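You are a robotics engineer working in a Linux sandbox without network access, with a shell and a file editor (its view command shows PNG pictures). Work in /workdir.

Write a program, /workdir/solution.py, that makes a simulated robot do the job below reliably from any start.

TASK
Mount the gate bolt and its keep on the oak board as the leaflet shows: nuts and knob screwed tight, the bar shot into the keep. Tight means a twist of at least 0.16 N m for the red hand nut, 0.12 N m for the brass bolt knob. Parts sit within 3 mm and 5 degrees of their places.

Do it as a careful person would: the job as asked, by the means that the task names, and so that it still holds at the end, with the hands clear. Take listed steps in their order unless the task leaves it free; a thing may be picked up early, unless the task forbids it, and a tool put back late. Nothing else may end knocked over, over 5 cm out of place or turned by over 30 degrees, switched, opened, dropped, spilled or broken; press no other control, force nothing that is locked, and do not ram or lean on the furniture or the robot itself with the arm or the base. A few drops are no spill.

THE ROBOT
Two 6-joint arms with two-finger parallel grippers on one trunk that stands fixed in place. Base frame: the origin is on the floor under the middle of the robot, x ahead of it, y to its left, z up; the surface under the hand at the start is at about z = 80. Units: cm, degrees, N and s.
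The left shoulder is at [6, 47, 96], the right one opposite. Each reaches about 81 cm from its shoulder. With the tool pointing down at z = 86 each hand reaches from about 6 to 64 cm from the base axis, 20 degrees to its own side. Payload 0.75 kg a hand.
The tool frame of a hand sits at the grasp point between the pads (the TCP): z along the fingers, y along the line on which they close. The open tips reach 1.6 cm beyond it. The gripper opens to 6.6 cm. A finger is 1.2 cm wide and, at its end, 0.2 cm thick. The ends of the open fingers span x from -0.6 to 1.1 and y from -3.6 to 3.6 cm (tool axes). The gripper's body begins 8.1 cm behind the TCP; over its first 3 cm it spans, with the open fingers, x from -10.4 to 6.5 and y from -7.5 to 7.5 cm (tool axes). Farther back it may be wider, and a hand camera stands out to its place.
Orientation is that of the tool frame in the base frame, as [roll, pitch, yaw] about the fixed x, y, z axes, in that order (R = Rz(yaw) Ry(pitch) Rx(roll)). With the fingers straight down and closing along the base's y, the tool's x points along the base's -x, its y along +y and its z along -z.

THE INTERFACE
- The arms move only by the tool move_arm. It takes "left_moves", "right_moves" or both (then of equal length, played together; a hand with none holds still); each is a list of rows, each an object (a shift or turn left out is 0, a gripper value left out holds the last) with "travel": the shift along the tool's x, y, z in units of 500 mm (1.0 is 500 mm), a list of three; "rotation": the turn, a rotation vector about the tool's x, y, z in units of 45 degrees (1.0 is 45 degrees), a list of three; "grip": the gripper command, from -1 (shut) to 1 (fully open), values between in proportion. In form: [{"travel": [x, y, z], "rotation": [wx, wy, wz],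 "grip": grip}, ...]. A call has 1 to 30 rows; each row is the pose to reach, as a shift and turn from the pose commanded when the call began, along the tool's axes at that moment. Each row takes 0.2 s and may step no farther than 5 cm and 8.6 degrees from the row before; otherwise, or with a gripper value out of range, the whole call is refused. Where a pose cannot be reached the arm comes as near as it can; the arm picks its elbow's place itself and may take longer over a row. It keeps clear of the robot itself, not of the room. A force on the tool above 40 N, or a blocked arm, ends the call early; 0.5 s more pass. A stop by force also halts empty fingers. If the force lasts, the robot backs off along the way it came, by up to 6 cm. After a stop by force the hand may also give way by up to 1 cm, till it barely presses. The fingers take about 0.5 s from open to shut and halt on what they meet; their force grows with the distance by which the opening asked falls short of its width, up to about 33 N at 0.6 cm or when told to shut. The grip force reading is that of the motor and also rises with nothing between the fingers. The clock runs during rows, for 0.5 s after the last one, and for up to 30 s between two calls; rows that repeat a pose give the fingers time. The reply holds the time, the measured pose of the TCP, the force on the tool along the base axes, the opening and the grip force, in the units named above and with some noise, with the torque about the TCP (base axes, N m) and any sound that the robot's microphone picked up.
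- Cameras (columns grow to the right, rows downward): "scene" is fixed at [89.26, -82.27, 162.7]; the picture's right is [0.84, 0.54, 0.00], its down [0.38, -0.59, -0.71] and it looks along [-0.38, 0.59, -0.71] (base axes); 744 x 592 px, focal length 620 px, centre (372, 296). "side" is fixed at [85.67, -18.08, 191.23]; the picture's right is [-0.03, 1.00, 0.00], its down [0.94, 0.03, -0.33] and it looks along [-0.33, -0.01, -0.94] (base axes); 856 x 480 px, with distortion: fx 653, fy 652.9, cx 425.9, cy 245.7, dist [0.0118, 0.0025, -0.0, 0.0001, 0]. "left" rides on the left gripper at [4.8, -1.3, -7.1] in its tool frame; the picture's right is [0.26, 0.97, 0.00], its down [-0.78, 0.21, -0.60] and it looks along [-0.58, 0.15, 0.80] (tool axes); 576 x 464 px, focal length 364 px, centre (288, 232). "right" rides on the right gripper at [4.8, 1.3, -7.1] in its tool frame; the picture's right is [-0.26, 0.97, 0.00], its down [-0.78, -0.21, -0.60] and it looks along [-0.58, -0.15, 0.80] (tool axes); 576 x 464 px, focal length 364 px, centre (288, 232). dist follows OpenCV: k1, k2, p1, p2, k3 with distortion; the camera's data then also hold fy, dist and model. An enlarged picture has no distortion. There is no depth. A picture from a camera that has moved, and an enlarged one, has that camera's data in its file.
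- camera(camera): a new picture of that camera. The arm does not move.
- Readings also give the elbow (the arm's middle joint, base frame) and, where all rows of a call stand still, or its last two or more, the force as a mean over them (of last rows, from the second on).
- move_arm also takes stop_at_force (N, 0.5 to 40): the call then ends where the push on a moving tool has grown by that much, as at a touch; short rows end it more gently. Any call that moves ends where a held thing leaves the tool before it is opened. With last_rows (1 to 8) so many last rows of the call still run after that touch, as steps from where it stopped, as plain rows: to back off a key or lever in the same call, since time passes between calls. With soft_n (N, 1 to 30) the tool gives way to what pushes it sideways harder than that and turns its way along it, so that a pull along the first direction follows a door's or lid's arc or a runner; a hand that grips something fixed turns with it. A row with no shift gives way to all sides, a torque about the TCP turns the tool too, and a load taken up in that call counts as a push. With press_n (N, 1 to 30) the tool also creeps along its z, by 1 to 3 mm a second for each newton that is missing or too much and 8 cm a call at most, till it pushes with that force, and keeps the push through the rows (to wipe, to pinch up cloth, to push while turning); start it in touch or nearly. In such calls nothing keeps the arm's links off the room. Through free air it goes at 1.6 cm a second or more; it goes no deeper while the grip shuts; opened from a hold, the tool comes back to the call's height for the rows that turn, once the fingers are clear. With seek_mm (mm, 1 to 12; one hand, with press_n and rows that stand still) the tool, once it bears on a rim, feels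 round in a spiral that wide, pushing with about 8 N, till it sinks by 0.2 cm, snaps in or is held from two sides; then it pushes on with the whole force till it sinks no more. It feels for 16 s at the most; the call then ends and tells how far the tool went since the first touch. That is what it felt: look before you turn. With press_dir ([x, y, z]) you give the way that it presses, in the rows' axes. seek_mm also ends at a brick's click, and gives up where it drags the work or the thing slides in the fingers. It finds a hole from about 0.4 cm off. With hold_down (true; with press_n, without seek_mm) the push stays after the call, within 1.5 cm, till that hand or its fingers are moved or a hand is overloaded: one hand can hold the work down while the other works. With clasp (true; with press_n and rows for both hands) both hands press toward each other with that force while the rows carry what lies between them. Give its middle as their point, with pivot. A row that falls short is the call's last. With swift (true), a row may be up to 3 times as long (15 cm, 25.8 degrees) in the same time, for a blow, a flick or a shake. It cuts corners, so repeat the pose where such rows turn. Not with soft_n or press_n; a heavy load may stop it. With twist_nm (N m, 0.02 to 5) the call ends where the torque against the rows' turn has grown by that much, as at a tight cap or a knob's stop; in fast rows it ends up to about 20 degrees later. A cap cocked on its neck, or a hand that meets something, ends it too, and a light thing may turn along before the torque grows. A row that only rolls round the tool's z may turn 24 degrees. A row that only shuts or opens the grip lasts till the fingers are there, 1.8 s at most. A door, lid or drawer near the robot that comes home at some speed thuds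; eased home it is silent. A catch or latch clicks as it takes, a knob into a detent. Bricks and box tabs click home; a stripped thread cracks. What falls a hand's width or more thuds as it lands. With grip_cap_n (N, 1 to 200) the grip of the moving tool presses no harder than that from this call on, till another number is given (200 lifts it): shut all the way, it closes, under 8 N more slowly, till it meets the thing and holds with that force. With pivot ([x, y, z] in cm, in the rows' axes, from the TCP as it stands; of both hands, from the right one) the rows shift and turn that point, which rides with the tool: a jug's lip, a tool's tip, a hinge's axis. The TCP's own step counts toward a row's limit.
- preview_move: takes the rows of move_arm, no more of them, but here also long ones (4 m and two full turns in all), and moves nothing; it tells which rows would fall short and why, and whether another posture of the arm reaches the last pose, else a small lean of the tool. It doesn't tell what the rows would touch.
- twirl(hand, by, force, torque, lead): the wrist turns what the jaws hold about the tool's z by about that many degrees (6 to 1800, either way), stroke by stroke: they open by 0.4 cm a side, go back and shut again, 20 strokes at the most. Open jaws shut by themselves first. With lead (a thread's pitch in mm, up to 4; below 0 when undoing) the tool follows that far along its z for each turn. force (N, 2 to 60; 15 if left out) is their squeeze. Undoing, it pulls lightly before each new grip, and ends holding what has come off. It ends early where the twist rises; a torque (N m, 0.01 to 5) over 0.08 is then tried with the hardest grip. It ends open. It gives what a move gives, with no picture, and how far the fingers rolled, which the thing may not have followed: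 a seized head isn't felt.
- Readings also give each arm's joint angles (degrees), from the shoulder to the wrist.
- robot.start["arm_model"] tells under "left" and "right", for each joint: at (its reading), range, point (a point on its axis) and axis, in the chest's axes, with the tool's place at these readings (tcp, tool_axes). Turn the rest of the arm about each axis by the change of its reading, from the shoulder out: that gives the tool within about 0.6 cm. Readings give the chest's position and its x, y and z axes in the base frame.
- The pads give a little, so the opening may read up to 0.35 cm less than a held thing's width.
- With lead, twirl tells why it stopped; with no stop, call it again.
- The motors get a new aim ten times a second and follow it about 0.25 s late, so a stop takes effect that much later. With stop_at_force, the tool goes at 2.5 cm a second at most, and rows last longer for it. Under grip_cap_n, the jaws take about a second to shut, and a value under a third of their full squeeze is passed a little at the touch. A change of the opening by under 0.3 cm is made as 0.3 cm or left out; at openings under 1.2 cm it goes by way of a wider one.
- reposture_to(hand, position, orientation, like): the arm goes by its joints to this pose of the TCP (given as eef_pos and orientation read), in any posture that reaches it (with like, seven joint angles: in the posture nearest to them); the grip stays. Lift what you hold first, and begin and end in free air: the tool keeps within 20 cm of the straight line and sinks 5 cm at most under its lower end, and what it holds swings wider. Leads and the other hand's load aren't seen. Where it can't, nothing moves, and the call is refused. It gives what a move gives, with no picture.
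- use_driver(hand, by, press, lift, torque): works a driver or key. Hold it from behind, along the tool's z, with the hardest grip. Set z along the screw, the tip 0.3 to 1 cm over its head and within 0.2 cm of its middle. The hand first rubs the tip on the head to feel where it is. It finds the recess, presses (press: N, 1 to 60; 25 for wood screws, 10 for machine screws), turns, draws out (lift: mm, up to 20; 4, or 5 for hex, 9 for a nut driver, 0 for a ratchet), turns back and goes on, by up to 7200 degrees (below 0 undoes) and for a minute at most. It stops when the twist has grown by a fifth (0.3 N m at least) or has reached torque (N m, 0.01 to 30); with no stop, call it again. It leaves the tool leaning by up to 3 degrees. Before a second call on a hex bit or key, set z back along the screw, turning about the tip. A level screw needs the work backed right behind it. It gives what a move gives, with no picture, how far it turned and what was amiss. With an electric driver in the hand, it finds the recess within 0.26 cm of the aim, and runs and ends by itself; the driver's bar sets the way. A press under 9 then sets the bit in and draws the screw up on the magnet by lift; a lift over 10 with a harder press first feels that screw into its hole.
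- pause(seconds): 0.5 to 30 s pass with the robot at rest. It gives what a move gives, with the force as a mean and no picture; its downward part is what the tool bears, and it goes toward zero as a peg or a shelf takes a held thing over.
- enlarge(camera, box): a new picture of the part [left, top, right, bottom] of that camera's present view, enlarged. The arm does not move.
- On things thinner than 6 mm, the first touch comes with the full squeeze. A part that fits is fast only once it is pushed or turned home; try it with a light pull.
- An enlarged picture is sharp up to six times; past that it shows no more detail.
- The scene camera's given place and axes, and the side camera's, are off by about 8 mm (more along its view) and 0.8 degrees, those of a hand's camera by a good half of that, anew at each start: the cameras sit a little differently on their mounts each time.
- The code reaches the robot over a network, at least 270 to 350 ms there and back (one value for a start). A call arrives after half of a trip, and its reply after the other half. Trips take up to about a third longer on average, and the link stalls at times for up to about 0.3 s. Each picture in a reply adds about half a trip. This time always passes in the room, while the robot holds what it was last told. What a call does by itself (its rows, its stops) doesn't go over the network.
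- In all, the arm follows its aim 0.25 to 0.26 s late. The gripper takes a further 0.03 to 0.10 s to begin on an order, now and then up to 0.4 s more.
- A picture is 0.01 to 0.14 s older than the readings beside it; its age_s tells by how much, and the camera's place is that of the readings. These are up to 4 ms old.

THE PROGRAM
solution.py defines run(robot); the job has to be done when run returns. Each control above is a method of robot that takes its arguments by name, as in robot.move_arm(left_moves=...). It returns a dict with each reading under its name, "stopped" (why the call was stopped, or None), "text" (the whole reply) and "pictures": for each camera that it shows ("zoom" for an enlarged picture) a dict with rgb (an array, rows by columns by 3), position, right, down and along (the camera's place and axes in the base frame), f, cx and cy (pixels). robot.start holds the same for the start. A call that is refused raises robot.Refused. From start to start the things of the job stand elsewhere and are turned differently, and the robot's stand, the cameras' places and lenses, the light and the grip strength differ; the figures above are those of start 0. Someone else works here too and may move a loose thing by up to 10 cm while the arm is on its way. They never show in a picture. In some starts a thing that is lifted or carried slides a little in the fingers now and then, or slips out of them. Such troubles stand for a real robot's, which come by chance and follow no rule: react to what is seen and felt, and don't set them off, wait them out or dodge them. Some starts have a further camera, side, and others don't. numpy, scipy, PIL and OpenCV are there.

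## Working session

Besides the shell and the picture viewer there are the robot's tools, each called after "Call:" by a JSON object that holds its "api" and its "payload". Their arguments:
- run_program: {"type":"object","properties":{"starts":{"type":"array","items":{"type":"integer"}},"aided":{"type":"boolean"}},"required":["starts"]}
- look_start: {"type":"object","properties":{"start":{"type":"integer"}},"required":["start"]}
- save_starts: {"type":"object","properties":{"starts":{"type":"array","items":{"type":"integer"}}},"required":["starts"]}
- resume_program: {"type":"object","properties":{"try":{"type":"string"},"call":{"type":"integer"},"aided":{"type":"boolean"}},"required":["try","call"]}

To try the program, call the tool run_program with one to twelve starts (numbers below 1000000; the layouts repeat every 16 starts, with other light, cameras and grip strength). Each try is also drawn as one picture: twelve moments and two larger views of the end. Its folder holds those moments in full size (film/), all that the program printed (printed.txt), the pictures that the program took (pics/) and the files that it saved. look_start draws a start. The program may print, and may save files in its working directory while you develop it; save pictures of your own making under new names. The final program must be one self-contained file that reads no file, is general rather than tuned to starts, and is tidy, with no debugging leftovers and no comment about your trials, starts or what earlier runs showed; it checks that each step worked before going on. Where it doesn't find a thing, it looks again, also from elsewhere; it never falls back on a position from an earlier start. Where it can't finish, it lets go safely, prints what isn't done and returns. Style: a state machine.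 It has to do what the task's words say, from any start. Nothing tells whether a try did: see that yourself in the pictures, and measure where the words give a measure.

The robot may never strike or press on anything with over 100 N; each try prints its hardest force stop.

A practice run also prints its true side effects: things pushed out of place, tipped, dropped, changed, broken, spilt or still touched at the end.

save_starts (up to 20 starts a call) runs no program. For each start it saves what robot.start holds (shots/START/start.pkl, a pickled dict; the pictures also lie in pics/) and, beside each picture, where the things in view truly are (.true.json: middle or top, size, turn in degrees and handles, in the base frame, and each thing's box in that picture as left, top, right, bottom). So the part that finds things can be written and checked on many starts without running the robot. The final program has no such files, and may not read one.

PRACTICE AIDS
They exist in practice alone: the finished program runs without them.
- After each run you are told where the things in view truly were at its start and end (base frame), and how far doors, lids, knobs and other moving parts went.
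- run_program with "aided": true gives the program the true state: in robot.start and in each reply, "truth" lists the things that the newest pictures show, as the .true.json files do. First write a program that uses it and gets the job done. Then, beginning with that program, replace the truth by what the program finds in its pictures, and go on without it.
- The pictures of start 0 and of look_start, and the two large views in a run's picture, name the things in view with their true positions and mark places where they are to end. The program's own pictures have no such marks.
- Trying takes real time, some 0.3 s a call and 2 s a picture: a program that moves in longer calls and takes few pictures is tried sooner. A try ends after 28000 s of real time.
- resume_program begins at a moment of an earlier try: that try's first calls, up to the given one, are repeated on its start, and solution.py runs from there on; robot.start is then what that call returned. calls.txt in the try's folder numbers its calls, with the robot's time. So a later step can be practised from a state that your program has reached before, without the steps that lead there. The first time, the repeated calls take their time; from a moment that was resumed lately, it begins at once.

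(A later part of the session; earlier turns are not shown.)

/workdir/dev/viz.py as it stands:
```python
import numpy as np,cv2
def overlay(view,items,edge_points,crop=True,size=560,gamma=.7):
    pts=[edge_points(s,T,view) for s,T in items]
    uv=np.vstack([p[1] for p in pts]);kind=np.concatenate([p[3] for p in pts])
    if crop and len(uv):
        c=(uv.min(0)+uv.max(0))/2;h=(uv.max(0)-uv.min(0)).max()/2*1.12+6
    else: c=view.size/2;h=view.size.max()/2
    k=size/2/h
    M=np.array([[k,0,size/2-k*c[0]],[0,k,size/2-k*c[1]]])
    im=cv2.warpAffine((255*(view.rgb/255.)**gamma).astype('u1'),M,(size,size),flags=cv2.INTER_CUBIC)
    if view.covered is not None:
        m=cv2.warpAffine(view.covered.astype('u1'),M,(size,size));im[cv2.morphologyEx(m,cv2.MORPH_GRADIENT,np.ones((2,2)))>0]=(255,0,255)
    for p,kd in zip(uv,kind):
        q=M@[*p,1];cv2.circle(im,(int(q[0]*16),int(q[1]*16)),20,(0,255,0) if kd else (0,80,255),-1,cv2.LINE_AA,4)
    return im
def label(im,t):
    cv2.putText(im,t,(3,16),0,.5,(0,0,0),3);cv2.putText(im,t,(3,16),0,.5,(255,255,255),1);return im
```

```bash
cd /workdir; cat dev/src/60_plan.py
```

```text
# ---------------------------------------------------------------- grips, and the leaflet's steps

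MOUNT, GIVE, CARRY = "mount", "give", "carry"


@dataclass(eq=False)
class Grip:
    T: np.ndarray  # the tool's pose in the part's frame
    width: float
    opening: float
    use: str  # to mount the part, to give it to the other hand, or only to carry it elsewhere
    cost: float


def grips(use, tips, approach, closing, width, opening, cost=0.0, leans=(0, 10, 20, 28, 36), slant=0):
    """Grips with the fingertips at a point, leaning either way about the line on which they close.
    With a slant they meet the part's faces askew, and tip it as they shut."""
    R = np.stack([np.cross(closing, approach), closing, approach], 1)
    return [Grip(pose(R, tips) @ shift(0, 0, -0.3 * np.sin(np.radians(abs(lean))) - width * abs(slant) / 120)
                 @ turn(askew * X) @ turn(lean * Y) @ shift(-PAD), width, opening, use, cost + (lean / 20) ** 2)
            for lean in sorted({sign * lean for lean in leans for sign in (-1, 1)}) for askew in {-slant, slant}]


GRIPS = {
    PLATE: grips(MOUNT, (-4.7, 0, 0.6), -Z, Y, 1.94, 3.6, 0.3)
    + grips(MOUNT, (0, 0, -0.1), -Z, Y, 5.8, 6.6, 1.2, (0, 10, 20))
    + [grip for x in (-4.7, 4.7) for use, slant in ((GIVE, 0), (CARRY, 12))
       for grip in grips(use, (x, 0, 0.6), -Z, Y, 1.94, 3.8, 0.4 + slant / 6, slant=slant)],
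    KEEP: grips(MOUNT, (0, 0, 1.1), -Z, Y, 1.94, 3.8) + grips(CARRY, (0, 0, 0.8), -Z, Y, 1.94, 3.8, 1.5, slant=12)
    + grips(CARRY, (0, 0, -0.05), -Z, X, 3.0, 4.6, 2.0),
    NUT: grips(MOUNT, (0, 0, 2.1), -Z, Y, 2.38, 4.0, leans=(0,))
    + grips(CARRY, (0, 0, 1.9), -Z, Y, 2.38, 4.0, 0.3, leans=(10, 20, 28, 36))
    + grips(GIVE, (0.4, 0, 0.7), X, Y, 1.3, 3.0) + grips(GIVE, (0, 0, 1.0), Z, Y, 1.3, 3.0),
    KNOB: grips(MOUNT, (0, 0, 3.45), -Z, Y, 2.5, 4.1, leans=(0,)) + grips(GIVE, (0.4, 0, 1.7), X, Y, 1.1, 3.0),
    BAR: grips(MOUNT, (-1.2, 0, -0.3), -Z, Y, 1.3, 3.2)
    + [grip for x in (-2.2, 2.2) for approach, closing in ((Y, Z), (-Y, Z), (Z, Y))
       for grip in grips(GIVE, x * X + 0.35 * approach, approach, closing, 1.3, 3.2, leans=(0, 14, 28))]
    + [grip for x in (-4, 0, 4) for approach, closing in ((Y, Z), (-Y, Z), (Z, Y), (-Z, Y))
       for grip in grips(CARRY, x * X + 0.35 * approach, approach, closing, 1.3, 3.4, 2 + abs(x) / 2, (0, 20, 34), 12)],
}
BAR_ENDS = grips(CARRY, (-7.6, 0, -0.25), -Z, Y, 1.3, 3.2, leans=(0, 10, 20, 28))
BAR_NUDGES = grips(CARRY, (-9.7, 0, -0.3), -Z, Y, 0.0, 0.0, leans=(0, 10, 20, 28))
ROUND = NUT, KNOB


def spins(kind):
    """The turns that leave a part looking the same."""
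    return [turn(a * Z) for a in range(0, 360, 20)] if kind in ROUND else ABOUT


def levelled(kind, T):
    """A round part's pose, put quite upright if it nearly is, or else with its y level."""
    axis = T[:3, 2]
    if kind not in ROUND:
        return T
    if abs(axis[2]) > 0.97:
        about = shift(0, 0, 2.3)
        return pose(swing(axis, Z * np.sign(axis[2])) @ T[:3, :3], apply(T, about[:3, 3])) @ inv(about)
    y = unit(np.cross(Z, axis))
    T = pose(np.stack([np.cross(y, axis), y, axis], 1), T[:3, 3])
    return shift(0, 0, max(0.0, TABLE - 0.3 - corners(kind.boxes, T)[:, 2].min())) @ T


def alike(kind, T, known):
    """Of the poses in which a part looks as it does at T, the one nearest to a known pose."""
    if kind in ROUND:
        return pose(swing(known[:3, 2], T[:3, 2]) @ known[:3, :3], T[:3, 3])
    return max((T @ spin for spin in ABOUT), key=lambda A: A[:3, 0] @ known[:3, 0])


def gripped(kind, T):
    """A part's pose in the tool's frame once the fingers have squared and centred it."""
    if kind in ROUND:
        R = swing(T[:3, 2], unit(T[:3, 2] * [1, 0, 1]))
    else:
        axis = max(T[:3, :3].T, key=lambda a: abs(a[1]))
        R = swing(axis, Y * np.sign(axis[1]))
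    T = shift(PAD) @ pose(R) @ shift(-PAD) @ T
    return shift(0, -T[1, 3], 0) @ T


@dataclass(eq=False)
class Step:
    name: str
    kind: Kind
    place: np.ndarray  # on the oak board
    entry: float = 0.0  # how high over its place the part first meets the studs, or the hole
    thread: float = 0.0  # how much of that is screwed
    torque: float = 0.0

    @property
    def way(self):
        """The poses on the oak board through which the hand takes the part without letting go."""
        if self.kind is BAR:
            return [shift(x, 0, BAR_Z) for x in (BAR_START, BAR_BALANCED)]
        return [self.place @ shift(0, 0, self.thread)]


BAR_X, BAR_Z, BAR_START, BAR_BALANCED, REAR_GUIDE, PITCH = 0.0, 0.95, -17.25, -9.45, PLATE_X - 6, 0.1
GATES = np.array([REAR_GUIDE, PLATE_X + 4, KEEP_X - 1]) - 8.5  # where the bar's middle is as its nose meets a guide
STEPS = [Step("bolt plate", PLATE, shift(PLATE_X, 0, 0), STUD_TOP), Step("keep", KEEP, shift(KEEP_X, 0, 0), STUD_TOP),
         *(Step(f"nut {i + 1}", NUT, shift(*xy, SHEET), 0.9, 0.7, 0.28) for i, xy in enumerate(STUDS)),
         Step("bar", BAR, shift(BAR_X, 0, BAR_Z)), Step("knob", KNOB, shift(BAR_X, 0, BAR_Z - 0.05), 0.72, 0.62, 0.22)]


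# ---------------------------------------------------------------- planning

HOVER = 6.0
FINE = tuple(np.r_[0:3:0.2, 3:6:0.6])


class Room:
    """The table, the robot's stand, boxes on the table and, as balls, the other arm."""

    def __init__(self, boxes, balls=None):
        boxes = [box((-200, -200, 0), (200, 200, TABLE)), box((-50, -60, 0), (18.8, 60, 83.5)), *boxes]
        self.inverse = np.array([inv(middle)[:3] for middle, _ in boxes])
        self.half, self.balls = np.array([half for _, half in boxes]), balls

    def gaps(self, balls):
        d = np.abs(self.inverse @ np.c_[balls[:, :3], np.ones(len(balls))].T) - self.half[..., None]
        d = np.linalg.norm(np.maximum(d, 0), axis=1) + np.minimum(d.max(1), 0)
        gaps = d.min(0) - balls[:, 3]
        return gaps if self.balls is None else np.minimum(gaps, apart(balls, self.balls))


def leeway(gaps, balls, T):
    """The least share of the gap that a hand at T should keep; the fingertips may all but touch."""
    back = (apply(T, PAD) - balls[:, :3]) @ T[:3, 2]
    slack = np.maximum(0.5 - 0.2 * back, 0)
    return ((gaps + slack) / (np.clip(0.2 + 0.16 * back, 0.2, 2.5) + slack)).min()


def crowding(share):
    return 12 * max(0.0, 1 - share) ** 2 if share > 0.1 else np.inf


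def stretch(arm, T):
    """What it costs in reach to have the tool at a pose, or at each of many."""
    wrist = T[..., :3, :3] @ arm.chain.wrist + T[..., :3, 3]
    spare = arm.chain.length - np.linalg.norm(wrist - arm.chain.shoulder, axis=-1)
    return np.where(spare > 0.7, (np.maximum(8 - spare, 0) / 3) ** 2, np.inf)


def strain(arm, T, opening, room, back=HOVER):
    """What it costs to work with the tool at a pose, coming from behind it and going off upwards."""
    cost = stretch(arm, T)
    joints = [arm.chain.solve(A, margin) if np.isfinite(cost) else None
              for A, margin in ((T, 7), (T @ shift(0, 0, -back), 3), (shift(0, 0, back / 2) @ T, 3))]
    if any(q is None for q in joints) or np.ptp(joints, axis=0).max() > 45:
        return np.inf
    balls = [arm.bulk(q, opening) for q in joints[:2]]
    share = min(leeway(room.gaps(b), b, T) for b in balls)
    return cost + crowding(share) + (joints[0][5] / 170) ** 4 + 3 * (1 - ramp(joints[0][4], 20, 45))


def cheapest(bounds, exact, limit=150):
    """The least of exact(i), a cost with what goes with it; bounds[i] is known not to exceed that cost."""
    best = np.inf, None
    for i in np.argsort(bounds)[:limit]:
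        if bounds[i] >= best[0] - 0.05:
            break
        best = min(best, exact(i), key=lambda found: found[0])
    return best


def from_over(T):
    """Whether a tool pose suits a thing that lies on the table."""
    return T[2, 2] < -0.7 and abs(T[2, 1]) < 0.36


@dataclass(eq=False)
class Pick:
    arm: Arm
    thing: Thing
    spin: np.ndarray
    grip: Grip
    cost: float = 0.0
    spot: np.ndarray = None  # where the part is to be set down again, if it can't go on in this grip

    @property
    def T(self):
        return self.spin @ self.grip.T


class Planner:
    """Chooses how the part for one step gets into a hand that can mount it."""

    RELAY, HANDOVER = 4.0, 8.0

    def __init__(self, bench, arms, step):
        self.bench, self.arms, self.step, self.kind = bench, arms, step, step.kind
        self.room = Room(bench.boxes(step.name))
        self.onward = functools.cache(self.onward)

    def mounting(self, arm, G, opening):
        """The cost of mounting a part that is held with the tool at G in its frame, and the part's spin."""
        costs = [np.mean([strain(arm, self.bench.oak.T @ T @ spin @ G, opening, self.room, 4.0) for T in self.step.way])
                 for spin in spins(self.kind)[:1 if self.kind is BAR else None]]
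        lean = angle(G[:3, 2], -Z) / (20 if self.kind is BAR else 13)
        return 1.5 * min(costs) + lean ** 2, spins(self.kind)[np.argmin(costs)]

    def farthest(self, arm, G, opening, x):
        """How far on the oak board a hand at G in the bar's frame can take the bar's middle from x."""
        for x in np.arange(x, BAR_X + 0.2, 0.1):
            T = self.bench.oak.T @ shift(x + 0.1, 0, BAR_Z) @ G
            q, balls = arm.chain.solve(T), placed(T, hand_balls(opening, arm.sign, FINE))
            if q is None or self.room.gaps(balls[balls[:, 2] > T[2, 3] - 0.8]).min() < 0.2:
                break
        return min(x, BAR_X)

    def pushing(self, options, x):
        """The best of these grips, and the arm for it, to move the bar on from x."""
        def cost(arm, grip):
            end = self.farthest(arm, grip.T, grip.width, x)
            way = [self.bench.oak.T @ shift(at, 0, BAR_Z) @ grip.T for at in (x, max(x, end - 0.6))]
            useless = np.inf if end < min(x + 1, BAR_X) else 0
            return useless + grip.cost + BAR_X - end + sum(strain(arm, T, grip.opening, self.room, 4.0) for T in way)

        picks = [Pick(arm, None, np.eye(4), grip, cost(arm, grip)) for arm in self.arms for grip in options]
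        return min((pick for pick in picks if np.isfinite(pick.cost)), key=lambda pick: pick.cost, default=None)

    def arc(self, arm, grip):
        """The longest run of spins, in degrees from first to last, through which a hand can screw the part."""
        found = []
        for spin in range(0, 360, 5):
            T = self.bench.oak.T @ self.step.place @ turn(spin * Z) @ grip.T
            q, clear = arm.chain.solve(T, 7), False
            if q is not None:
                balls = arm.bulk(q, grip.opening)
                clear = leeway(self.room.gaps(balls), balls, T) > 0.35
                found.append((q[5], spin, clear))
        runs = [list(run) for clear, run in itertools.groupby(sorted(found), lambda f: f[2]) if clear]
        run = max(runs, key=len, default=[(0, 0)])
        return run[0][1], run[0][1] - 5 * (len(run) - 1)

    def meeting(self, giver, G, opening):
        """The cost of handing a part over, with the part's pose for that and the taker's spin and grip."""
        taker, = (arm for arm in self.arms if arm is not giver)
        giving, takes = placed(G, hand_balls(opening, giver.sign, FINE)), []
        for spin, grip in itertools.product(spins(self.kind), GRIPS[self.kind]):
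            if grip.use == MOUNT:
                balls = placed(spin @ grip.T, hand_balls(grip.opening, taker.sign, FINE))
                cost = crowding(leeway(apart(balls, giving) - 0.5, balls, spin @ grip.T))
                if np.isfinite(cost):
                    takes.append(Pick(taker, None, spin, grip, cost + grip.cost + self.onward(taker, grip)))
        if not takes:
            return np.inf, None
        x = max(self.bench.front + 8, 34)
        hands = np.array([shift(x, y, TABLE + 11) @ turn(bearing * Z) @ turn(-giver.sign * lean * X)
                          @ pointing_down((0, 0, 0), roll) for y in (-4, 4) for bearing in (-25, 0, 25)
                          for lean in (25, 35, 45, 55, 65, 75) for roll in range(0, 360, 15)])
        parts = hands @ inv(G)
        taking = parts[:, None] @ np.array([take.T for take in takes])
        extra = 3 * (1 + hands[:, None, 2, 2]) ** 2 + 3 * (1 + taking[..., 2, 2]) ** 2 + [t.cost for t in takes]

        def exact(index):
            i, j = np.unravel_index(index, extra.shape)
            cost = strain(giver, hands[i], opening, self.room)
            cost += strain(taker, taking[i, j], takes[j].grip.opening, self.room) if np.isfinite(cost) else 0
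            return cost + extra[i, j], (parts[i], takes[j])

        return cheapest((extra + stretch(giver, hands)[:, None] + stretch(taker, taking)).ravel(), exact)

    def onward(self, arm, grip):
        """The cost of all that follows once that arm has the part in that grip."""
        if grip.use == MOUNT:
            return self.mounting(arm, grip.T, grip.opening)[0]
        return self.HANDOVER + self.meeting(arm, grip.T, grip.opening)[0] if grip.use == GIVE else np.inf

    def picks(self, thing):
        """All ways of taking a part as it lies, wherever that may be."""
        lying = self.kind in ROUND and abs(thing.T[2, 2]) < 0.97
        turns = [(turn(a * Z), abs(a) / 10) for a in (0, -18, 18)] if lying else [(T, 0) for T in spins(self.kind)]
        return [Pick(arm, thing, spin, grip, grip.cost + cost) for spin, cost in turns for grip in GRIPS[self.kind]
                if from_over(thing.T @ spin @ grip.T) for arm in self.arms]

    def best_of(self, picks, T, room):
        """The cheapest of these picks on a part at the pose T."""
        def exact(i):
            return picks[i].cost + strain(picks[i].arm, T @ picks[i].T, picks[i].grip.opening, room), picks[i]

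        return cheapest([pick.cost + stretch(pick.arm, T @ pick.T) for pick in picks], exact, 40)

    def spots(self, thing):
        """Poses in which a part can be set down much as it lies, each with a cost for uneven ground."""
        T, bench = thing.T, self.bench
        up = max((sign * axis for axis in T[:3, :3].T for sign in (-1, 1)), key=lambda axis: axis[2])
        R = T[:3, :3] if self.kind in ROUND else swing(up, Z) @ T[:3, :3]
        P = corners(self.kind.boxes, pose(R))
        rest = pose(R, -np.r_[(P.min(0) + P.max(0))[:2] / 2, P[:, 2].min()])
        ground, poses, costs = bench.ground(thing), [], []
        for yaw in range(0, 360, 20):
            outline = footprint(self.kind.boxes, turn(yaw * Z) @ rest, 2) > 0.1
            wider = cv2.dilate(outline.astype("u1"), np.ones((3, 3)))
            high, low = cv2.dilate(ground, wider), cv2.erode(ground, wider)
            if self.kind in (PLATE, BAR):
                xy = (np.indices(outline.shape).T - len(outline) // 2) @ (rot(yaw * Z) @ R)[:2, :2]
                quarters = [outline & (a * xy[..., 0] > 1.5) & (b * xy[..., 1] > (1.5 if self.kind is PLATE else -9))
                            for a in (-1, 1) for b in (-1, 1)]
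                low = np.min([cv2.dilate(ground, quarter.astype("u1")) for quarter in quarters], 0)
            free = (high < 4) & (high - low < (1.0 if self.kind in (PLATE, BAR) else 0.1))
            free[1::2] = free[:, 1::2] = False
            places = np.tile(turn(yaw * Z) @ rest, (free.sum(), 1, 1))
            places[:, :3, 3] += bench.grid[free] + high[free, None] * Z
            poses.append(places)
            costs.append(4 * (high - low)[free] + 2 * ramp(bench.front - bench.grid[free, 0], -10, -3))
        return np.concatenate(poses), np.concatenate(costs), Thing(self.kind, rest)

    def relay(self, thing, firsts, room, onward=True):
        """The cheapest of these picks together with a spot for the part, from which it can go on if that is asked."""
        poses, costs, resting = self.spots(thing)
        costs = costs + 0.02 * np.linalg.norm(poses[:, :3, 3] - thing.T[:3, 3], axis=1)
        legs = [firsts, self.with_onward(self.picks(resting))] if onward else [firsts]
        bounds = costs + sum(np.min([p.cost + stretch(p.arm, poses @ p.T) for p in picks] or np.inf, 0)
                             for picks in legs)

        def exact(i):
            found = [self.best_of(picks, poses[i], room) for picks in legs]
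            return costs[i] + sum(cost for cost, _ in found), found[0][1] and replace(found[0][1], spot=poses[i])

        return cheapest(bounds, exact)

    def with_onward(self, picks):
        picks = [replace(pick, cost=pick.cost + self.onward(pick.arm, pick.grip)) for pick in picks]
        return [pick for pick in picks if np.isfinite(pick.cost)]

    def fetch(self, things):
        """The best pick among these parts, or None."""
        best, options = (np.inf, None), []
        for thing in things:
            room = Room(self.bench.boxes(thing))
            picks = [replace(p, cost=p.cost + strain(p.arm, thing.T @ p.T, p.grip.opening, room))
                     for p in self.picks(thing)]
            picks = sorted((pick for pick in picks if np.isfinite(pick.cost)), key=lambda pick: pick.cost)
            best = min([best] + [(pick.cost, pick) for pick in self.with_onward(picks)], key=lambda f: f[0])
            options += [(thing, picks[:30], room)] if picks else []
        for thing, picks, room in options:
            if picks[0].cost + self.RELAY < best[0]:
                cost, pick = self.relay(thing, picks, room)
                best = min(best, (cost + self.RELAY, pick), key=lambda f: f[0])
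        return best[1] and replace(best[1], cost=best[0])
```

```bash
cd /workdir; cat dev/src/30_arm.py dev/src/10_geo.py
```

```text
# ---------------------------------------------------------------- the arms

class Setback(Exception):
    """A step did not go as planned."""


class Chain:
    """An arm's six turning joints, from the robot's own description of them."""

    def __init__(self, start, side):
        model = start["arm_model"][side]
        chest = pose(squared_up(start["chest axes"]), start["chest position"])
        self.used = [i for i, (low, high) in enumerate(model["range"]) if high > low]
        self.low, self.high = np.array(model["range"])[self.used].T
        self.at = np.array(model["at"])[self.used]
        self.points = apply(chest, np.array(model["point"])[self.used])
        self.axes = unit(np.array(model["axis"])[self.used] @ chest[:3, :3].T)
        self.tool = chest @ pose(squared_up(model["tool_axes"]), model["tcp"])
        straight_wrist = np.r_[self.at[:3], 0, 0, 0]
        self.tool, self.axes, self.points = self.links(straight_wrist)
        self.at, self.shoulder = straight_wrist, self.points[1]
        self.wrist = apply(inv(self.tool), self.points[4])
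        self.length = np.linalg.norm(np.diff(self.points[[1, 2, 4]], axis=0), axis=1).sum()

    def links(self, q):
        """The tool's pose, the joints' axes and a point on each."""
        R, p, axes, points = np.eye(3), np.zeros(3), [], []
        for axis, point, change in zip(self.axes, self.points, q - self.at):
            axes.append(R @ axis)
            points.append(R @ point + p)
            step = rot(axis * change)
            R, p = R @ step, p + R @ (point - step @ point)
        return pose(R, p) @ self.tool, np.array(axes), np.array(points)

    def forward(self, q):
        return self.links(q)[0]

    def slopes(self, q):
        T, axes, points = self.links(q)
        return np.vstack([np.radians(np.cross(axes, T[:3, 3] - points)).T, axes.T])

    def polished(self, T, q):
        for _ in range(3):
            J = self.slopes(q)
            q = q + np.linalg.solve(J.T @ J + 1e-6 * np.eye(6), J.T @ difference(T, self.forward(q)))
        return q

    def solve(self, T, margin=4.0):
        """The joint angles for the pose T, elbow up and that far within their ranges, or None."""
        shoulder, elbow, wrist = self.points[[1, 2, 4]]
        upper, fore = elbow - shoulder, wrist - elbow
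        goal = apply(T, self.wrist) - shoulder
        a, b = np.linalg.norm(upper), np.linalg.norm(fore)
        cosine = (goal @ goal - a * a - b * b) / (2 * a * b)
        if abs(cosine) >= 1:
            return None
        base = angle_about(self.axes[0], upper + fore, goal)
        bend = np.degrees(np.arccos(cosine)) - angle(upper, fore)
        R0, R2 = rot(self.axes[0] * base), rot(self.axes[2] * bend)
        lift = angle_about(self.axes[1], upper + R2 @ fore, R0.T @ goal)
        B = np.stack([self.axes[3], self.axes[4], np.cross(self.axes[3], self.axes[4])], 1)
        W = B.T @ (R0 @ rot(self.axes[1] * lift) @ R2).T @ T[:3, :3] @ self.tool[:3, :3].T @ B
        hand = np.arctan2([W[1, 0], np.hypot(W[1, 0], W[2, 0]), W[0, 1]], [-W[2, 0], W[0, 0], W[0, 2]])
        q = self.at + np.r_[base, lift, bend, np.degrees(hand)]
        inside = (q > self.low + margin).all() and (q < self.high - margin).all()
        return q if inside and q[4] > 2.5 * margin and q[2] > 2.5 * margin else None


class Arm:
    """One arm, steered by its joints. Poses are true ones, as far as the calibration knows them."""

    FRICTION = np.array([0.12, 0.8, 0.28, 0.1, 0.1, 0.1])  # degrees by which each joint trails its aim
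    GIVE = np.array([0, 0.17, 0.2, 0.5, 0.35, 0])  # degrees by which it gives, for a load of 1 N at 57 cm
    LEARNING = np.array([0.7, 0.5, 0.25, 0.25, 0.15, 0.4])
    WIDEST = 6.6

    def __init__(self, robot, side):
        self.robot, self.side, self.sign = robot, side, 1 if side == "left" else -1
        self.chain = Chain(robot.start, side)
        self.offsets, self.heading, self.sag = np.zeros((3, 6))
        self.take(robot.start)
        self.aim, self.opening = self.read.copy(), self.WIDEST
        self.astray = False  # whether the robot may have set its aim elsewhere than self.aim
        self.held = self.grip = None  # a Thing with its pose in the tool's frame, and the Grip on it
        self.lens = View(robot.start["pictures"][side])
        self.mount = self.given_mount = inv(self.T) @ self.lens.given

    @property
    def q(self):
        return self.read + self.offsets

    @property
    def T(self):
        return self.chain.forward(self.q)

    @property
    def load(self):
        """The pose of what the hand holds."""
        return self.T @ self.held.T

    def take(self, reply):
        R = Rotation.from_euler("xyz", reply[f"{self.side}_orientation"], degrees=True).as_matrix()
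        rough = np.array(reply[f"{self.side}_joint angles"])[self.chain.used]
        self.read = self.chain.polished(pose(R, reply[f"{self.side}_eef_pos"]), rough)
        self.width, self.reply = reply[f"{self.side}_grip_width"], reply
        return reply

    def play(self, rows, **options):
        """One call of rows (shift, turn); true if a torque that was asked for ended it."""
        moves = [dict(travel=list(p / 50), rotation=list(w / 45), grip=self.opening / 3.3 - 1) for p, w in rows]
        try:
            stopped = self.take(self.robot.move_arm(**{f"{self.side}_moves": moves}, **options))["stopped"]
        except self.robot.Refused as refusal:
            raise Setback(f"a move of the {self.side} arm was refused: {refusal}")
        self.astray |= bool(stopped) or "out of reach" in self.reply["text"]
        if stopped:
            self.aim, self.heading = self.read.copy(), np.zeros(6)
            if "torque" not in stopped or "twist_nm" not in options:
                raise Setback(f"the {self.side} arm {stopped}")
        return bool(stopped)

    def realign(self):
        """Sets the robot's aim to self.aim outright, if it may have strayed; rows only ever shift it."""
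        if not self.astray:
            return
        T, like = self.chain.forward(self.aim), self.reply[f"{self.side}_joint angles"]
        orientation = Rotation.from_matrix(T[:3, :3]).as_euler("xyz", degrees=True)
        with contextlib.suppress(self.robot.Refused):
            self.take(self.robot.reposture_to(hand=self.side, position=list(T[:3, 3]), orientation=list(orientation),
                                              like=list(like)))
            self.astray, self.sag = False, self.sag * (self.GIVE > 0)

    def spaced(self, aims):
        """These aims, with more between those that are too far apart for one row."""
        steps = [self.aim]
        for aim in aims:
            d = difference(self.chain.forward(aim), self.chain.forward(steps[-1]))
            count = 1 + int(max(np.linalg.norm(d[:3]) / 4.5, np.linalg.norm(d[3:]) / 8.3))
            steps += list(np.linspace(steps[-1], aim, count + 1)[1:])
        return steps[1:]

    def send(self, aims, **options):
        aims = self.spaced(aims)
        while len(aims):
            start, rows, w = inv(self.chain.forward(self.aim)), [], np.zeros(3)
            for aim in aims[:30]:
                D = start @ self.chain.forward(aim)
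                short = rotvec(D[:3, :3])
                w = min(short, short - 360 * unit(short), key=lambda v: np.linalg.norm(v - w))
                rows.append((D[:3, 3], w))
            if self.play(rows, **options):
                return True
            self.aim, aims = aims[len(rows) - 1], aims[len(rows):]
        return False

    def follow(self, path, learn=True, **options):
        """Takes the joints along a path, each aimed ahead by what its friction and its load hold it back.
        Where the hand is to touch nothing, what it then misses is learnt as sag."""
        last, lead, aims = self.q, self.aim - self.read, []
        moved = np.zeros(6, bool)
        droop = self.held.kind.weight * self.chain.slopes(path[-1])[2] * self.GIVE if self.held else 0
        for i, q in enumerate(path):
            moving = np.abs(q - last) > 0.02
            self.heading, last = np.where(moving, np.sign(q - last), self.heading), np.where(moving, q, last)
            moved |= moving
            gain = 0.65 if i < len(path) - 1 else 1.0
            lead = lead + gain * moved * (self.heading * self.FRICTION + self.sag + droop - lead)
            aims.append(last - self.offsets + lead)
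        stopped = self.send(aims, **options)
        if learn and not stopped:
            self.sag = self.sag + self.LEARNING * np.clip(path[-1] - self.q, -0.8, 0.8) * moved
        return stopped

    def roll(self, degrees, rests=1):
        """Turns the last joint alone, after the jaws have reached their opening."""
        turns = np.r_[np.linspace(0, degrees, int(abs(degrees) / 22) + 2), [degrees] * rests]
        self.play([(np.zeros(3), w * Z) for w in turns])
        self.aim[5] += degrees
        self.heading[5] = np.sign(degrees)

    def joints_for(self, T):
        q = self.chain.solve(T, 0.5)
        if q is None:
            raise Setback(f"the {self.side} arm cannot reach that far")
        return self.chain.polished(T, q)

    def paced(self, route, speed):
        """Rows along a finely sampled route of joint angles, easing in and out; speed is in cm a row."""
        poses = [self.chain.forward(q) for q in route]
        steps = np.array([difference(b, a) for a, b in zip(poses, poses[1:])])
        effort = np.maximum(np.linalg.norm(steps[:, :3], axis=1) / speed,
                            np.linalg.norm(steps[:, 3:], axis=1) / min(6.5, 4 * speed))
        way = np.r_[0, np.cumsum(effort + 1e-6)]
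        count = int(np.ceil(way[-1])) + 2
        pace = np.minimum(1, np.minimum(np.arange(1, count + 1) / 2, np.arange(count, 0, -1) / 2.5))
        marks = np.cumsum(pace) / pace.sum() * way[-1]
        return list(np.stack([np.interp(marks, way, joint) for joint in np.transpose(route)], 1))

    def slide_to(self, T, speed=1.5, learn=True):
        """Moves the tool along a straight line."""
        start = self.T
        path = self.paced([self.q] + [self.joints_for(between(start, T, t / 8)) for t in range(1, 9)], speed)
        self.follow(path + path[-1:], learn)

    def miss(self, T, point=(0, 0, 0)):
        """How far a point of the tool, and the tool's turn, are from what the pose T asks."""
        return difference(T @ shift(point), self.T @ shift(point))

    def trim(self, T, point=(0, 0, 0), free=Z, slack=0.25):
        """A small step towards T. The point is held to its place across the direction free; the wrist,
        which has the least friction, does what is too fine for the large joints."""
        J = self.chain.slopes(self.q)
        J[:3] += np.radians(np.cross(J[3:].T, self.T[:3, :3] @ point)).T
        W = np.zeros((6, 6))
        W[:3, :3] = (np.eye(3) - np.outer(free, free)) / 0.02 + np.outer(free, free) / slack
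        W[3:, 3:] = np.diag([1 / 0.7, 1 / 0.7, 1 / 0.25])
        effort = np.diag(np.array([0.2, 0.3, 0.3, 0.5, 0.5, 1.0]) ** -2)
        wanted, use = W @ self.miss(T, point), np.ones(6, bool)
        for _ in range(2):
            A = W @ J * use
            step = np.linalg.solve(A.T @ A + effort, A.T @ wanted)
            use &= (np.abs(step) > [0.1, 0.25, 0.2, 0.04, 0.04, 0.08]) | (step * self.heading > 0.02)
        self.follow([self.q + step * t for t in (0.5, 0.85, 1, 1)])

    def settle(self, T, point=(0, 0, 0), free=Z, within=0.05, slack=0.25):
        """Trims until the point is that near its place; returns what is left."""
        for attempt in range(5):
            miss = self.miss(T, point)
            along = miss[:3] @ free
            across = np.linalg.norm(miss[:3] - along * free)
            if attempt == 4 or across < within + 0.012 * attempt and abs(along) < slack and np.abs(miss[3:]).max() < 1.2:
                return across
            self.trim(T, point, free, slack)

    def jaws(self, opening, force=200):
        self.opening = float(np.clip(opening, 0, self.WIDEST))
        self.play([(np.zeros(3), np.zeros(3))], grip_cap_n=force)

    @property
    def twist(self):
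        """The torque with which the hand turns what it holds about the fingers' axis."""
        return -self.T[:3, 2] @ self.reply[f"{self.side}_moment"]

    def look(self, points=None, margin=0.6):
        """A picture from the hand's camera, enlarged round the given points if there are any."""
        if points is None:
            picture = self.robot.camera(camera=self.side)["pictures"][self.side]
        else:
            lens = self.lens
            lens.T = self.T @ self.mount
            uv = np.clip(lens.project(points), 0, lens.size)
            pad = margin * lens.f / max(np.median(lens.depth(points)), 3.0)
            half = lens.size / 2 * np.clip(((np.ptp(uv, axis=0) + 2 * pad) / lens.size).max(), 0.2, 1.0)
            middle = np.clip((uv.min(0) + uv.max(0)) / 2, half, lens.size - half)
            box = [int(round(v)) for v in np.r_[middle - half, middle + half]]
            picture = self.robot.enlarge(camera=self.side, box=box)["pictures"]["zoom"]
        view = View(picture)
        self.read = self.chain.polished(view.given @ inv(self.given_mount), self.read)
        view.T, view.arm, view.read, view.width = self.T @ self.mount, self, self.read, self.width
        self.mask_fingers(view)
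        return view

    def bulk(self, q, opening):
        """The hand and the forearm at these joint angles, as balls."""
        T, _, joints = self.chain.links(q)
        forearm = [[*(joints[4] + t * (joints[2] - joints[4])), 4] for t in (0, 0.25, 0.5, 0.75)]
        return np.vstack([placed(T, hand_balls(round(opening, 1), self.sign)), forearm])

    def mask_fingers(self, view, own=True):
        """Marks what the fingers hide in a picture, from the hand's own camera or from another."""
        T, width = (view.T @ inv(self.mount), view.width) if own else (self.T, self.width)
        view.covered[:] = False
        for side in (-1, 1):
            tip, knuckle, root = (finger_corners(side, width, length) for length in (0, 4.0, 7.5))
            view.cover(apply(T, np.vstack([tip, knuckle, root])), 0.006 * view.f)
            view.cover(apply(T, np.vstack([knuckle, root, knuckle + [0, 5 * side, 0], root + [0, 3 * side, 0]])))
import contextlib
import functools
import itertools
from dataclasses import dataclass, replace
from enum import Enum, auto

import cv2
import numpy as np
from scipy.spatial.transform import Rotation

TABLE = 80.0
X, Y, Z = np.eye(3)


# ---------------------------------------------------------------- poses and pictures (cm, degrees)

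def rot(vector):
    return cv2.Rodrigues(np.radians(np.asarray(vector, float)))[0]


def rotvec(R):
    return np.degrees(Rotation.from_matrix(R).as_rotvec())


def unit(v):
    return v / (np.linalg.norm(v, axis=-1, keepdims=True) + 1e-12)


def angle(a, b):
    return np.degrees(np.arccos(np.clip(unit(a) @ unit(b), -1, 1)))


def angle_about(axis, a, b):
    return np.degrees(np.arctan2(axis @ np.cross(a, b), a @ b - (a @ axis) * (b @ axis)))


def swing(a, b):
    """The least turn that takes the direction a to b."""
    axis = np.cross(a, b)
    return rot(unit(axis if np.linalg.norm(axis) > 1e-6 else np.cross(a, [0.6, 0.8, 0.01])) * angle(a, b))


def wrapped(degrees):
    return (degrees + 180) % 360 - 180


def ramp(x, low, high):
    return np.clip((x - low) / (high - low), 0, 1)


def pose(R=None, p=(0, 0, 0)):
    T = np.eye(4)
    if R is not None:
        T[:3, :3] = R
    T[:3, 3] = p
    return T


def shift(*p):
    return pose(None, np.ravel(p))


def turn(vector):
    return pose(rot(vector))


def inv(T):
    return pose(T[:3, :3].T, -T[:3, :3].T @ T[:3, 3])


def apply(T, P):
    return np.asarray(P, float) @ T[:3, :3].T + T[:3, 3]


def nudged(T, x):
    return T @ pose(rot(x[3:]), x[:3])


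def difference(A, B):
    """The shift and the turn from pose B to pose A, along the base axes."""
    return np.r_[A[:3, 3] - B[:3, 3], rotvec(A[:3, :3] @ B[:3, :3].T)]


def between(A, B, t):
    d = difference(B, A) * t
    return pose(rot(d[3:]) @ A[:3, :3], A[:3, 3] + d[:3])


def flat(T, like):
    """The pose T with the height and the tilt of another."""
    D = inv(like) @ T
    return like @ pose(rot(angle_about(Z, X, D[:3, 0]) * Z), D[:3, 3] * [1, 1, 0])


def squared_up(columns):
    u, _, v = np.linalg.svd(np.stack(columns, 1))
    return u @ v


DOWN = turn(180 * Y)


def pointing_down(p, yaw=0.0):
    """A tool pose with the fingers down; at yaw 0 the hand's camera looks away from the robot."""
    return pose(rot(yaw * Z), p) @ DOWN


class View:
    """A picture and the pose of the camera that took it."""

    def __init__(self, picture):
        self.rgb = picture["rgb"]
        self.given = pose(squared_up([picture[k] for k in ("right", "down", "along")]), picture["position"])
        self.T = self.given
        self.f, self.c = picture["f"], np.array([picture["cx"], picture["cy"]]) - 0.5
        self.size = np.array(self.rgb.shape[1::-1])
        self.covered = np.zeros(self.rgb.shape[:2], bool)
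        self.colours = {}

    def sample(self, uv, blur=0.7):
        """The picture's colours at a grid of points, blurred by that many pixels."""
        low = np.clip(uv.min((0, 1)) - 3 * blur - 2, 0, self.size - 2).astype(int)
        high = np.clip(uv.max((0, 1)) + 3 * blur + 3, low + 2, self.size).astype(int)
        patch = cv2.GaussianBlur(self.rgb[low[1]:high[1], low[0]:high[0]].astype("f4"), (0, 0), blur)
        return cv2.remap(patch, (uv - low).astype("f4"), None, cv2.INTER_LINEAR, borderMode=cv2.BORDER_REPLICATE)

    def depth(self, P):
        return (np.asarray(P, float) - self.T[:3, 3]) @ self.T[:3, 2]

    def project(self, P):
        Q = (np.asarray(P, float) - self.T[:3, 3]) @ self.T[:3, :3]
        return Q[..., :2] / np.maximum(Q[..., 2:], 1e-3) * self.f + self.c

    def shows(self, P):
        uv = self.project(P)
        ij = np.clip(np.round(uv), 0, self.size - 1).astype(int)
        within = (self.depth(P) > 2) & (uv > 2).all(-1) & (uv < self.size - 3).all(-1)
        return within & ~self.covered[ij[..., 1], ij[..., 0]]

    def rays(self, uv):
        xy = (np.asarray(uv, float) - self.c) / self.f
        return np.concatenate([xy, np.ones_like(xy[..., :1])], -1) @ self.T[:3, :3].T

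    def on_level(self, uv, z):
        d = self.rays(uv)
        return self.T[:3, 3] + d * ((z - self.T[2, 3]) / np.minimum(d[..., 2:], -1e-3))

    def cover(self, P, margin=0):
        """Marks the hull of these points as hiding what lies behind it."""
        P = np.asarray(P, float)
        uv = self.project(P[self.depth(P) > 0.5])
        if len(uv) > 2:
            mask = np.zeros(self.covered.shape, "u1")
            hull = cv2.convexHull(np.clip(uv, -20000, 20000).astype("i4"))
            cv2.fillConvexPoly(mask, hull, 1)
            if margin >= 1:
                cv2.polylines(mask, [hull], True, 1, int(2 * margin))
            self.covered |= mask > 0
```

```bash
cd /workdir; ls; ls runs 2>/dev/null | tail -12; cat dev/st.sh dev/tr.sh dev/tt.sh; cat dev/dev.py
```

```text
dev
pics
runs
shots
solution.py
start0
033_start32
034_start32
035_start32
036_start32
037_start49
037_start50
037_start51
037_start52
037_start54
037_start56
037_start57
037_start58
#!/bin/bash
grep "=====\|PRINT" /workdir/runs/$1/trace.txt | grep -v "= SCREW\|= PLAN\|: done" | sed 's/===== //g; s/ cpu [0-9]*//g;s/PRINT/!!/;s/; the commanded.*//' | tr '\n' ';'; echo
#!/bin/bash
# tr.sh RUN [from] [to] : the trace without the survey's travels
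grep -v "travel .* to \[ *[0-9.]* *-\?[0-9.]* 1[01][0-9]" /workdir/runs/$1/trace.txt | awk -v a=${2:-0} -v b=${3:-99999} '/^\[[0-9]/{n=substr($1,2)+0} n>=a&&n<=b' | sed 's/ [0-9]*s\]/]/;s/  */ /g;s/\[ /[/g' | cut -c1-${W:-170}
#!/bin/bash
# tt.sh RUN t0 t1 : the trace between two clock times
grep -v "travel .* to \[ *[0-9.]* *-\?[0-9.]* 1[01][0-9]" /workdir/runs/$1/trace.txt | awk -v a=$2 -v b=$3 '/^\[[0-9]/{t=$2+0} t>=a&&t<=b' | sed 's/ [0-9]*s\]/]/;s/  */ /g;s/\[ /[/g;s/ cpu [0-9]*//;s/-0\. /0 /g;s/-0\.\]/0]/g;s/; the commanded.*//' | cut -c1-${W:-150}
"""development wrapper: trace, overlays, snapshots"""
import sys,os,pickle,time,traceback,io
sys.path.insert(0,'/workdir/dev')
import cv2;cv2.setNumThreads(1)
import sol,numpy as np
from sol import *
from viz import overlay,label
np.set_printoptions(precision=2,suppress=True,linewidth=200)
class G:n=0;clock=0;job=None;truth=None;fits=[];f=None;ov=0
def log(*a):G.f.write(f'[{G.n} {G.clock:.0f}s] '+' '.join(str(x) for x in a)+'\n');G.f.flush()
class Rob:
    def __init__(s,robot):s.robot=robot;s.start=robot.start;s.Refused=robot.Refused;s.calls=open('moves.txt','w')
    def __getattr__(s,name):
        def call(**kw):
            try:r=getattr(s.robot,name)(**kw)
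            except s.Refused as e:log('REFUSED',e);raise
            G.n+=1;G.clock=r.get('clock',G.clock)
            if r.get('truth'):G.truth=r['truth']
            if r.get('stopped'):log('STOP',r['stopped'])
            if name=='move_arm':
                sd='left' if 'left_moves' in kw else 'right';t=r['text']
                s.calls.write(f"{G.n} {G.clock} {sd[0]} rows{len(kw[sd+'_moves'])} p{r[sd+'_eef_pos']} F{r[sd+'_ft_force']} M{r[sd+'_moment']} w{r[sd+'_grip_width']} f{r[sd+'_finger_force']}\n");s.calls.flush()
                for l in t.split('\n'):
                    if any(w in l.lower() for w in('sound','heard','thud','crack','click','short','itself')):log('TEXT',l[:200])
            return r
        return call
REG={}
for k in (OAK,TRAY,LEAFLET,PLATE,KEEP,BAR,NUT,KNOB):REG['k'+k.name]=k
for s in STEPS:REG['s'+s.name]=s
def snap(job):
    ids={id(v):k for k,v in REG.items()}
    class P(pickle.Pickler):
        def persistent_id(s,o):
            if isinstance(o,Rob):return 'robot'
            if isinstance(o,np.ndarray) and o.ndim==3 and o.dtype=='u1':return 'rgb'
            return ids.get(id(o))
    for a in job.hands.arms:a.reply={k:v for k,v in a.reply.items() if k not in('pictures','truth')}
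    import gzip
    with gzip.open(f'snap/{G.n}.pkl.gz','wb',1) as f:P(f).dump(job)
def unsnap(path,robot):
    import gzip
    class U(pickle.Unpickler):
        def persistent_load(s,k):return robot if k=='robot' else None if k=='rgb' else REG[k]
    return U(gzip.open(path,'rb')).load()
FIT=sol.fit
def fit_(sights,T,*a,**k):
    r=FIT(sights,T,*a,**k)
    if G.fits is not None:G.fits.append((sights,r,T))
    return r
sol.fit=fit_
def show(name,best=False):
    if not G.fits:return ''
    sights,(T,share),T0=max(G.fits,key=lambda f:f[1][1]) if best else G.fits[-1]
    try:
        im=np.hstack([overlay(v,[(s,T)],edge_points,crop=False,size=480) for s,v in sights[-2:]])
        cv2.imwrite(f'ov/{G.n:04d}_{name}.jpg',label(im,f'{G.n} {name} {share:.2f}')[...,::-1],[1,82])
    except Exception as e:log('ov fail',e)
    d=inv(T0)@T
    return f'share {share:.2f} d{d[:3,3]} {rotvec(d[:3,:3])}'
def wrap(owner,name,after,fits=False):
    f=getattr(owner,name)
    def g(*a,**k):
        if fits:G.fits=[]
        r='FAIL'
        try:r=f(*a,**k);return r
        finally:
            try:log(name,after(a,k,r))
            except Exception as e:log(name,'log fail',repr(e))
            if fits:G.fits=None
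    setattr(owner,name,g)
def brief(T):return f'{T[:3,3]} z{T[:3,2]} yaw{angle_about(Z,X,T[:3,0]):.1f}'
SO=Hands.sight_oak
def sight_oak_(h,arm,points,but=None,*a,**k):
    T0=h.bench.oak.T;v=SO(h,arm,points,but,*a,**k)
    if G.job.state not in(State.SCREW,) or G.job.strokes<1:
        os.makedirs('dump',exist_ok=True)
        pickle.dump(dict(T0=T0,T=h.bench.oak.T,points=points,but=but,state=G.job.state.name,step=G.job.step.name,mounted={n:(t.kind.name,t.T) for n,t in h.bench.mounted.items()},
            views=[(cv2.imencode('.jpg',x.rgb,[1,96])[1],x.T,x.f,x.c,np.packbits(x.covered)) for x in v]),open(f'dump/{G.n}.pkl','wb'))
    return v
Hands.sight_oak=sight_oak_
wrap(Hands,'align_scene',lambda a,k,r:show('scene',True)+f' {sorted(round(float(f[1][1]),2) for f in G.fits)}',True)
def watch_log(a,k,r):
    F=G.fits;G.fits=F[:2];s=show('sceneoak',True);G.fits=F[2:];return s+' | '+show('scenebar',True)+f' {[round(float(f[1][1]),2) for f in G.fits]} rel '+brief(inv(a[0].bench.oak.T)@a[1].load)
wrap(Hands,'watch_bar',watch_log,True)
wrap(Hands,'is_fast',lambda a,k,r:f'{r}')
wrap(Hands,'sight_move',lambda a,k,r:f'{r} of {a[3]} shares {[round(float(f[1][1]),2) for f in G.fits]}'+show('move',True)[:0],True)
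wrap(Hands,'is_down',lambda a,k,r:f'{r} {difference(a[1].load,a[2])}')
wrap(Job,'feed',lambda a,k,r:f'{r} gate {a[2]:.2f} x {a[0].bar_x(a[1]):.2f}')
wrap(Hands,'sight_oak',lambda a,k,r:show('oak',True)+' '+brief(a[0].bench.oak.T),True)
wrap(Hands,'sight_marks',lambda a,k,r:' | '.join(f'{f[1][1]:.2f} {(inv(f[2])@f[1][0]@shift(np.mean(a[2],0)))[:2,3]-np.mean(a[2],0)[:2]} {rotvec((inv(f[2])@f[1][0])[:3,:3])[2]:.2f}' for f in G.fits)+show('marks',True)[:0],True)
wrap(Hands,'sight_held',lambda a,k,r:show('held',True)+f' w{a[1].width} nominal {a[1].held.T[:3,3]}',True)
wrap(Hands,'grasp',lambda a,k,r:show('grasp')+f' w{a[1].width}',True)
wrap(Bench,'refit',lambda a,k,r:a[1]+' '+show('refit')+' '+brief(a[0].mounted[a[1]].T),True)
wrap(Hands,'close_in',lambda a,k,r:f'miss {a[1].miss(a[2],PAD)} w{a[1].width}')
wrap(Hands,'wind',lambda a,k,r:f'{r} {a[3]:.0f} twist {a[1].twist:.3f} q5 {a[1].q[5]:.0f}')
wrap(Hands,'lower',lambda a,k,r:f'{r} part-goal {difference(a[1].T@a[1].held.T,a[2])} entry {a[3]}')
wrap(Hands,'travel',lambda a,k,r:f'{a[1].side} to {a[2][:3,3]} lean {angle(a[2][:3,2],-Z):.0f} miss {a[1].miss(a[2])[:3]} q {a[1].q.round()}')
wrap(Arm,'settle',lambda a,k,r:f'{r}' if r=='FAIL' else f'{r:.3f} miss {a[0].miss(a[1],a[2])}')
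wrap(Planner,'fetch',lambda a,k,r:r and f'{r.arm.side} {r.grip.use} cost {r.cost:.1f} thing {brief(r.thing.T)} spot {None if r.spot is None else r.spot[:3,3]}')
def bench_log(a,k,r):
    B=a[0];return f'missed {[m.name for m in r]} oak {B.oak and brief(B.oak.T)} '+' '.join(f'\n      {t.kind.name} {brief(t.T)}' for t in B.loose)
wrap(Bench,'survey',bench_log)
wrap(sol,'measure_joints',lambda a,k,r:f'{r} {[x.offsets for x in a[0]]}')
FOL=Arm.follow
def follow_(a,path,learn=True,**k):
    q0=a.q;r=FOL(a,path,learn,**k)
    with open('lead.txt','a') as f:f.write(' '.join(f'{x:.4f}' for x in np.r_[G.n,a.sign,learn and not r,a.held.kind.weight if a.held else 0,a.aim-a.read,a.heading,path[-1]-q0,path[-1]-a.q,a.chain.slopes(a.q)[2],a.q,len(path)])+'\n')
    return r
Arm.follow=follow_
IDF=sol.identify
def identify_(kind,poses,views):
    if len(views)>1:return IDF(kind,poses,views)
    T,share=IDF(kind,poses,views);G.fits=[([(kind.shape,views[0])],(T,share),poses[0])];log('identify',kind.name,show('first'));G.fits=None;return T,share
sol.identify=identify_
def runner(resume=None,until=None,prepare=None,limit=3000):
    def run(robot):
        G.f=open('trace.txt','w');G.fits=None;os.makedirs('snap',exist_ok=True);os.makedirs('ov',exist_ok=True);R=Rob(robot)
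        if resume:G.n=resume[1];job=unsnap(f'/workdir/runs/{resume[0]}/snap/{resume[1]}.pkl.gz',R)
        else:job=Job(R)
        G.job=job
        for a in job.hands.arms:
            if resume:a.astray=True
        if resume and not hasattr(job.hands,'scene'):job.hands.robot=R;job.hands.scene=View(R.camera(camera='scene')['pictures']['scene'])
        if prepare:prepare(job,R)
        P=print
        def pr(*a):
            log('PRINT',*a)
            if not str(a[0]).endswith(': done'):P(f'[{G.n}]',*a)
        sol.print=pr
        try:
            while job.state is not State.DONE and G.clock<limit:
                if until and until(job):break
                log('=====',job.state.name,job.step.name,f'cpu {time.process_time():.0f}')
                if G.n and job.state not in(State.SCREW,):snap(job)
                job.advance()
        except Exception:log(traceback.format_exc());P(traceback.format_exc()[-700:])
        import resource
        P(f'end {G.clock:.0f}s todo {len(job.todo)} cpu {time.process_time():.0f} rss {resource.getrusage(0).ru_maxrss//1024}')
    return run
```

```bash
cd /workdir; cat dev/raw.py dev/ovs.py dev/pic.py dev/seats.py
```

```text
import sys;sys.path.insert(0,'/workdir/dev')
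import glob,json,functools
from dev import *
@functools.cache
def files(run):
    d='/workdir/runs/'+run
    calls=[int(l.split()[0]) for l in open(d+'/calls.txt') if l.split() and l.split()[-1] in('camera','enlarge')]
    fs=sorted((f for f in glob.glob(d+'/pics/*.png') if not f.split('/')[-1].startswith('000')),key=lambda f:int(f.split('/')[-1].split('_')[0]))
    return dict(zip(calls[::-1],fs[::-1]))
def job_at(run,call):
    n=max(c for c in (int(f.split('/')[-1].split('.')[0]) for f in glob.glob(f'/workdir/runs/{run}/snap/*')) if c<=call)
    return unsnap(f'/workdir/runs/{run}/snap/{n}.pkl.gz',None)
def raw(run,call,job=None,width=None):
    """the view at that call, with its pose as the program had it"""
    f=files(run)[call];p=json.load(open(f[:-4]+'.json'));p['rgb']=cv2.imread(f)[...,::-1].copy();v=View(p)
    job=job or job_at(run,call)
    for l in open(f'/workdir/runs/{run}/moves.txt'):
        if int(l.split()[0])<call:
            job.hands.arms[l.split()[2]=='l'].width=float(l.split(' w')[1].split()[0])
    best=None
    for a in job.hands.arms:
        T=v.given@inv(a.given_mount);q=a.chain.solve(T,-5)
        if q is not None and (best is None or abs(q[0]-45)<best[0]):best=(abs(q[0]-45),a,a.chain.polished(T,q))
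    if best is None:return v
    return v
def pose_view(v,a):
    T=v.given@inv(a.given_mount);a.read=a.chain.polished(T,a.chain.solve(T,-5))
    v.T,v.arm,v.read,v.width=a.T@a.mount,a,a.read,a.width;a.mask_fingers(v);return v
def sheet(ims,n=4,out='/tmp/a.png'):
    ims=list(ims)
    while len(ims)%n:ims.append(0*ims[0])
    cv2.imwrite(out,np.vstack([np.hstack(ims[i:i+n]) for i in range(0,len(ims),n)])[...,::-1])
import sys,cv2,numpy as np
# ovs.py RUN name[:0] ... : the zoomed half (or :0 the first half) of these overlays
t=[];run=sys.argv[1]
for a in sys.argv[2:]:
    if a.startswith('0') and '_start' in a:run=a;continue
    n,*k=a.split(':');c,*r=n.split('_');im=cv2.imread(f'/workdir/runs/{run}/ov/{int(c):04d}_{r[0]}.jpg')
    im=(im[:,:480] if k else im[:,-480:])[40:440].copy();cv2.putText(im,a,(4,22),0,.6,(255,255,255),2);t.append(im)
n=4 if len(t)>6 else 3
while len(t)%n:t.append(0*t[0])
im=np.vstack([np.hstack(t[i:i+n]) for i in range(0,len(t),n)]);cv2.imwrite('/tmp/a.png',cv2.resize(im,None,fx=.8,fy=.8,interpolation=cv2.INTER_AREA) if n==4 else im)
import sys,glob,cv2,numpy as np
# pic.py RUN call call ... : the program's pictures at these calls
d='/workdir/runs/'+sys.argv[1]
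calls=[int(l.split()[0]) for l in open(d+'/calls.txt') if l.split() and l.split()[-1] in('camera','enlarge')]
fs=sorted((f for f in glob.glob(d+'/pics/*.png') if not f.split('/')[-1].startswith('000')),key=lambda f:int(f.split('/')[-1].split('_')[0]))
m=dict(zip(calls[::-1],fs[::-1]))
t=[cv2.resize(cv2.imread(m[int(c)]),(576,464)) for c in sys.argv[2:]]
for im,c in zip(t,sys.argv[2:]):cv2.putText(im,c,(5,20),0,.7,(0,255,255),2)
n=min(3,len(t))
while len(t)%n:t.append(0*t[0])
cv2.imwrite('/tmp/a.png',np.vstack([np.hstack(t[i:i+n]) for i in range(0,len(t),n)]));print(len(calls),len(fs))
import sys,re,glob
for pat in sys.argv[1:]:
  for f in sorted(glob.glob(f'/workdir/runs/{pat}*/trace.txt')):
    cur=None;out=[]
    for l in open(f):
        m=re.search(r'===== (\w+) (.*) cpu',l)
        if m:
            cur=m[1]=='SEAT'
            if cur:out.append(f'\n  {m[2]:10s} @{l.split()[0][1:]}')
        elif cur:
            m=re.search(r'lower (\w+) part-goal \[(.*?)\]',l)
            if m:v=[float(x) for x in m[2].split()];out.append(f' | {m[1][0]} {v[0]:.2f} {v[1]:.2f} z{v[2]:.2f}')
            m=re.search(r'(is_fast|is_down) (\w+)',l)
            if m:out.append(' OK' if m[2]=='True' else ' no')
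    print(f.split('/')[-2],''.join(out))
```

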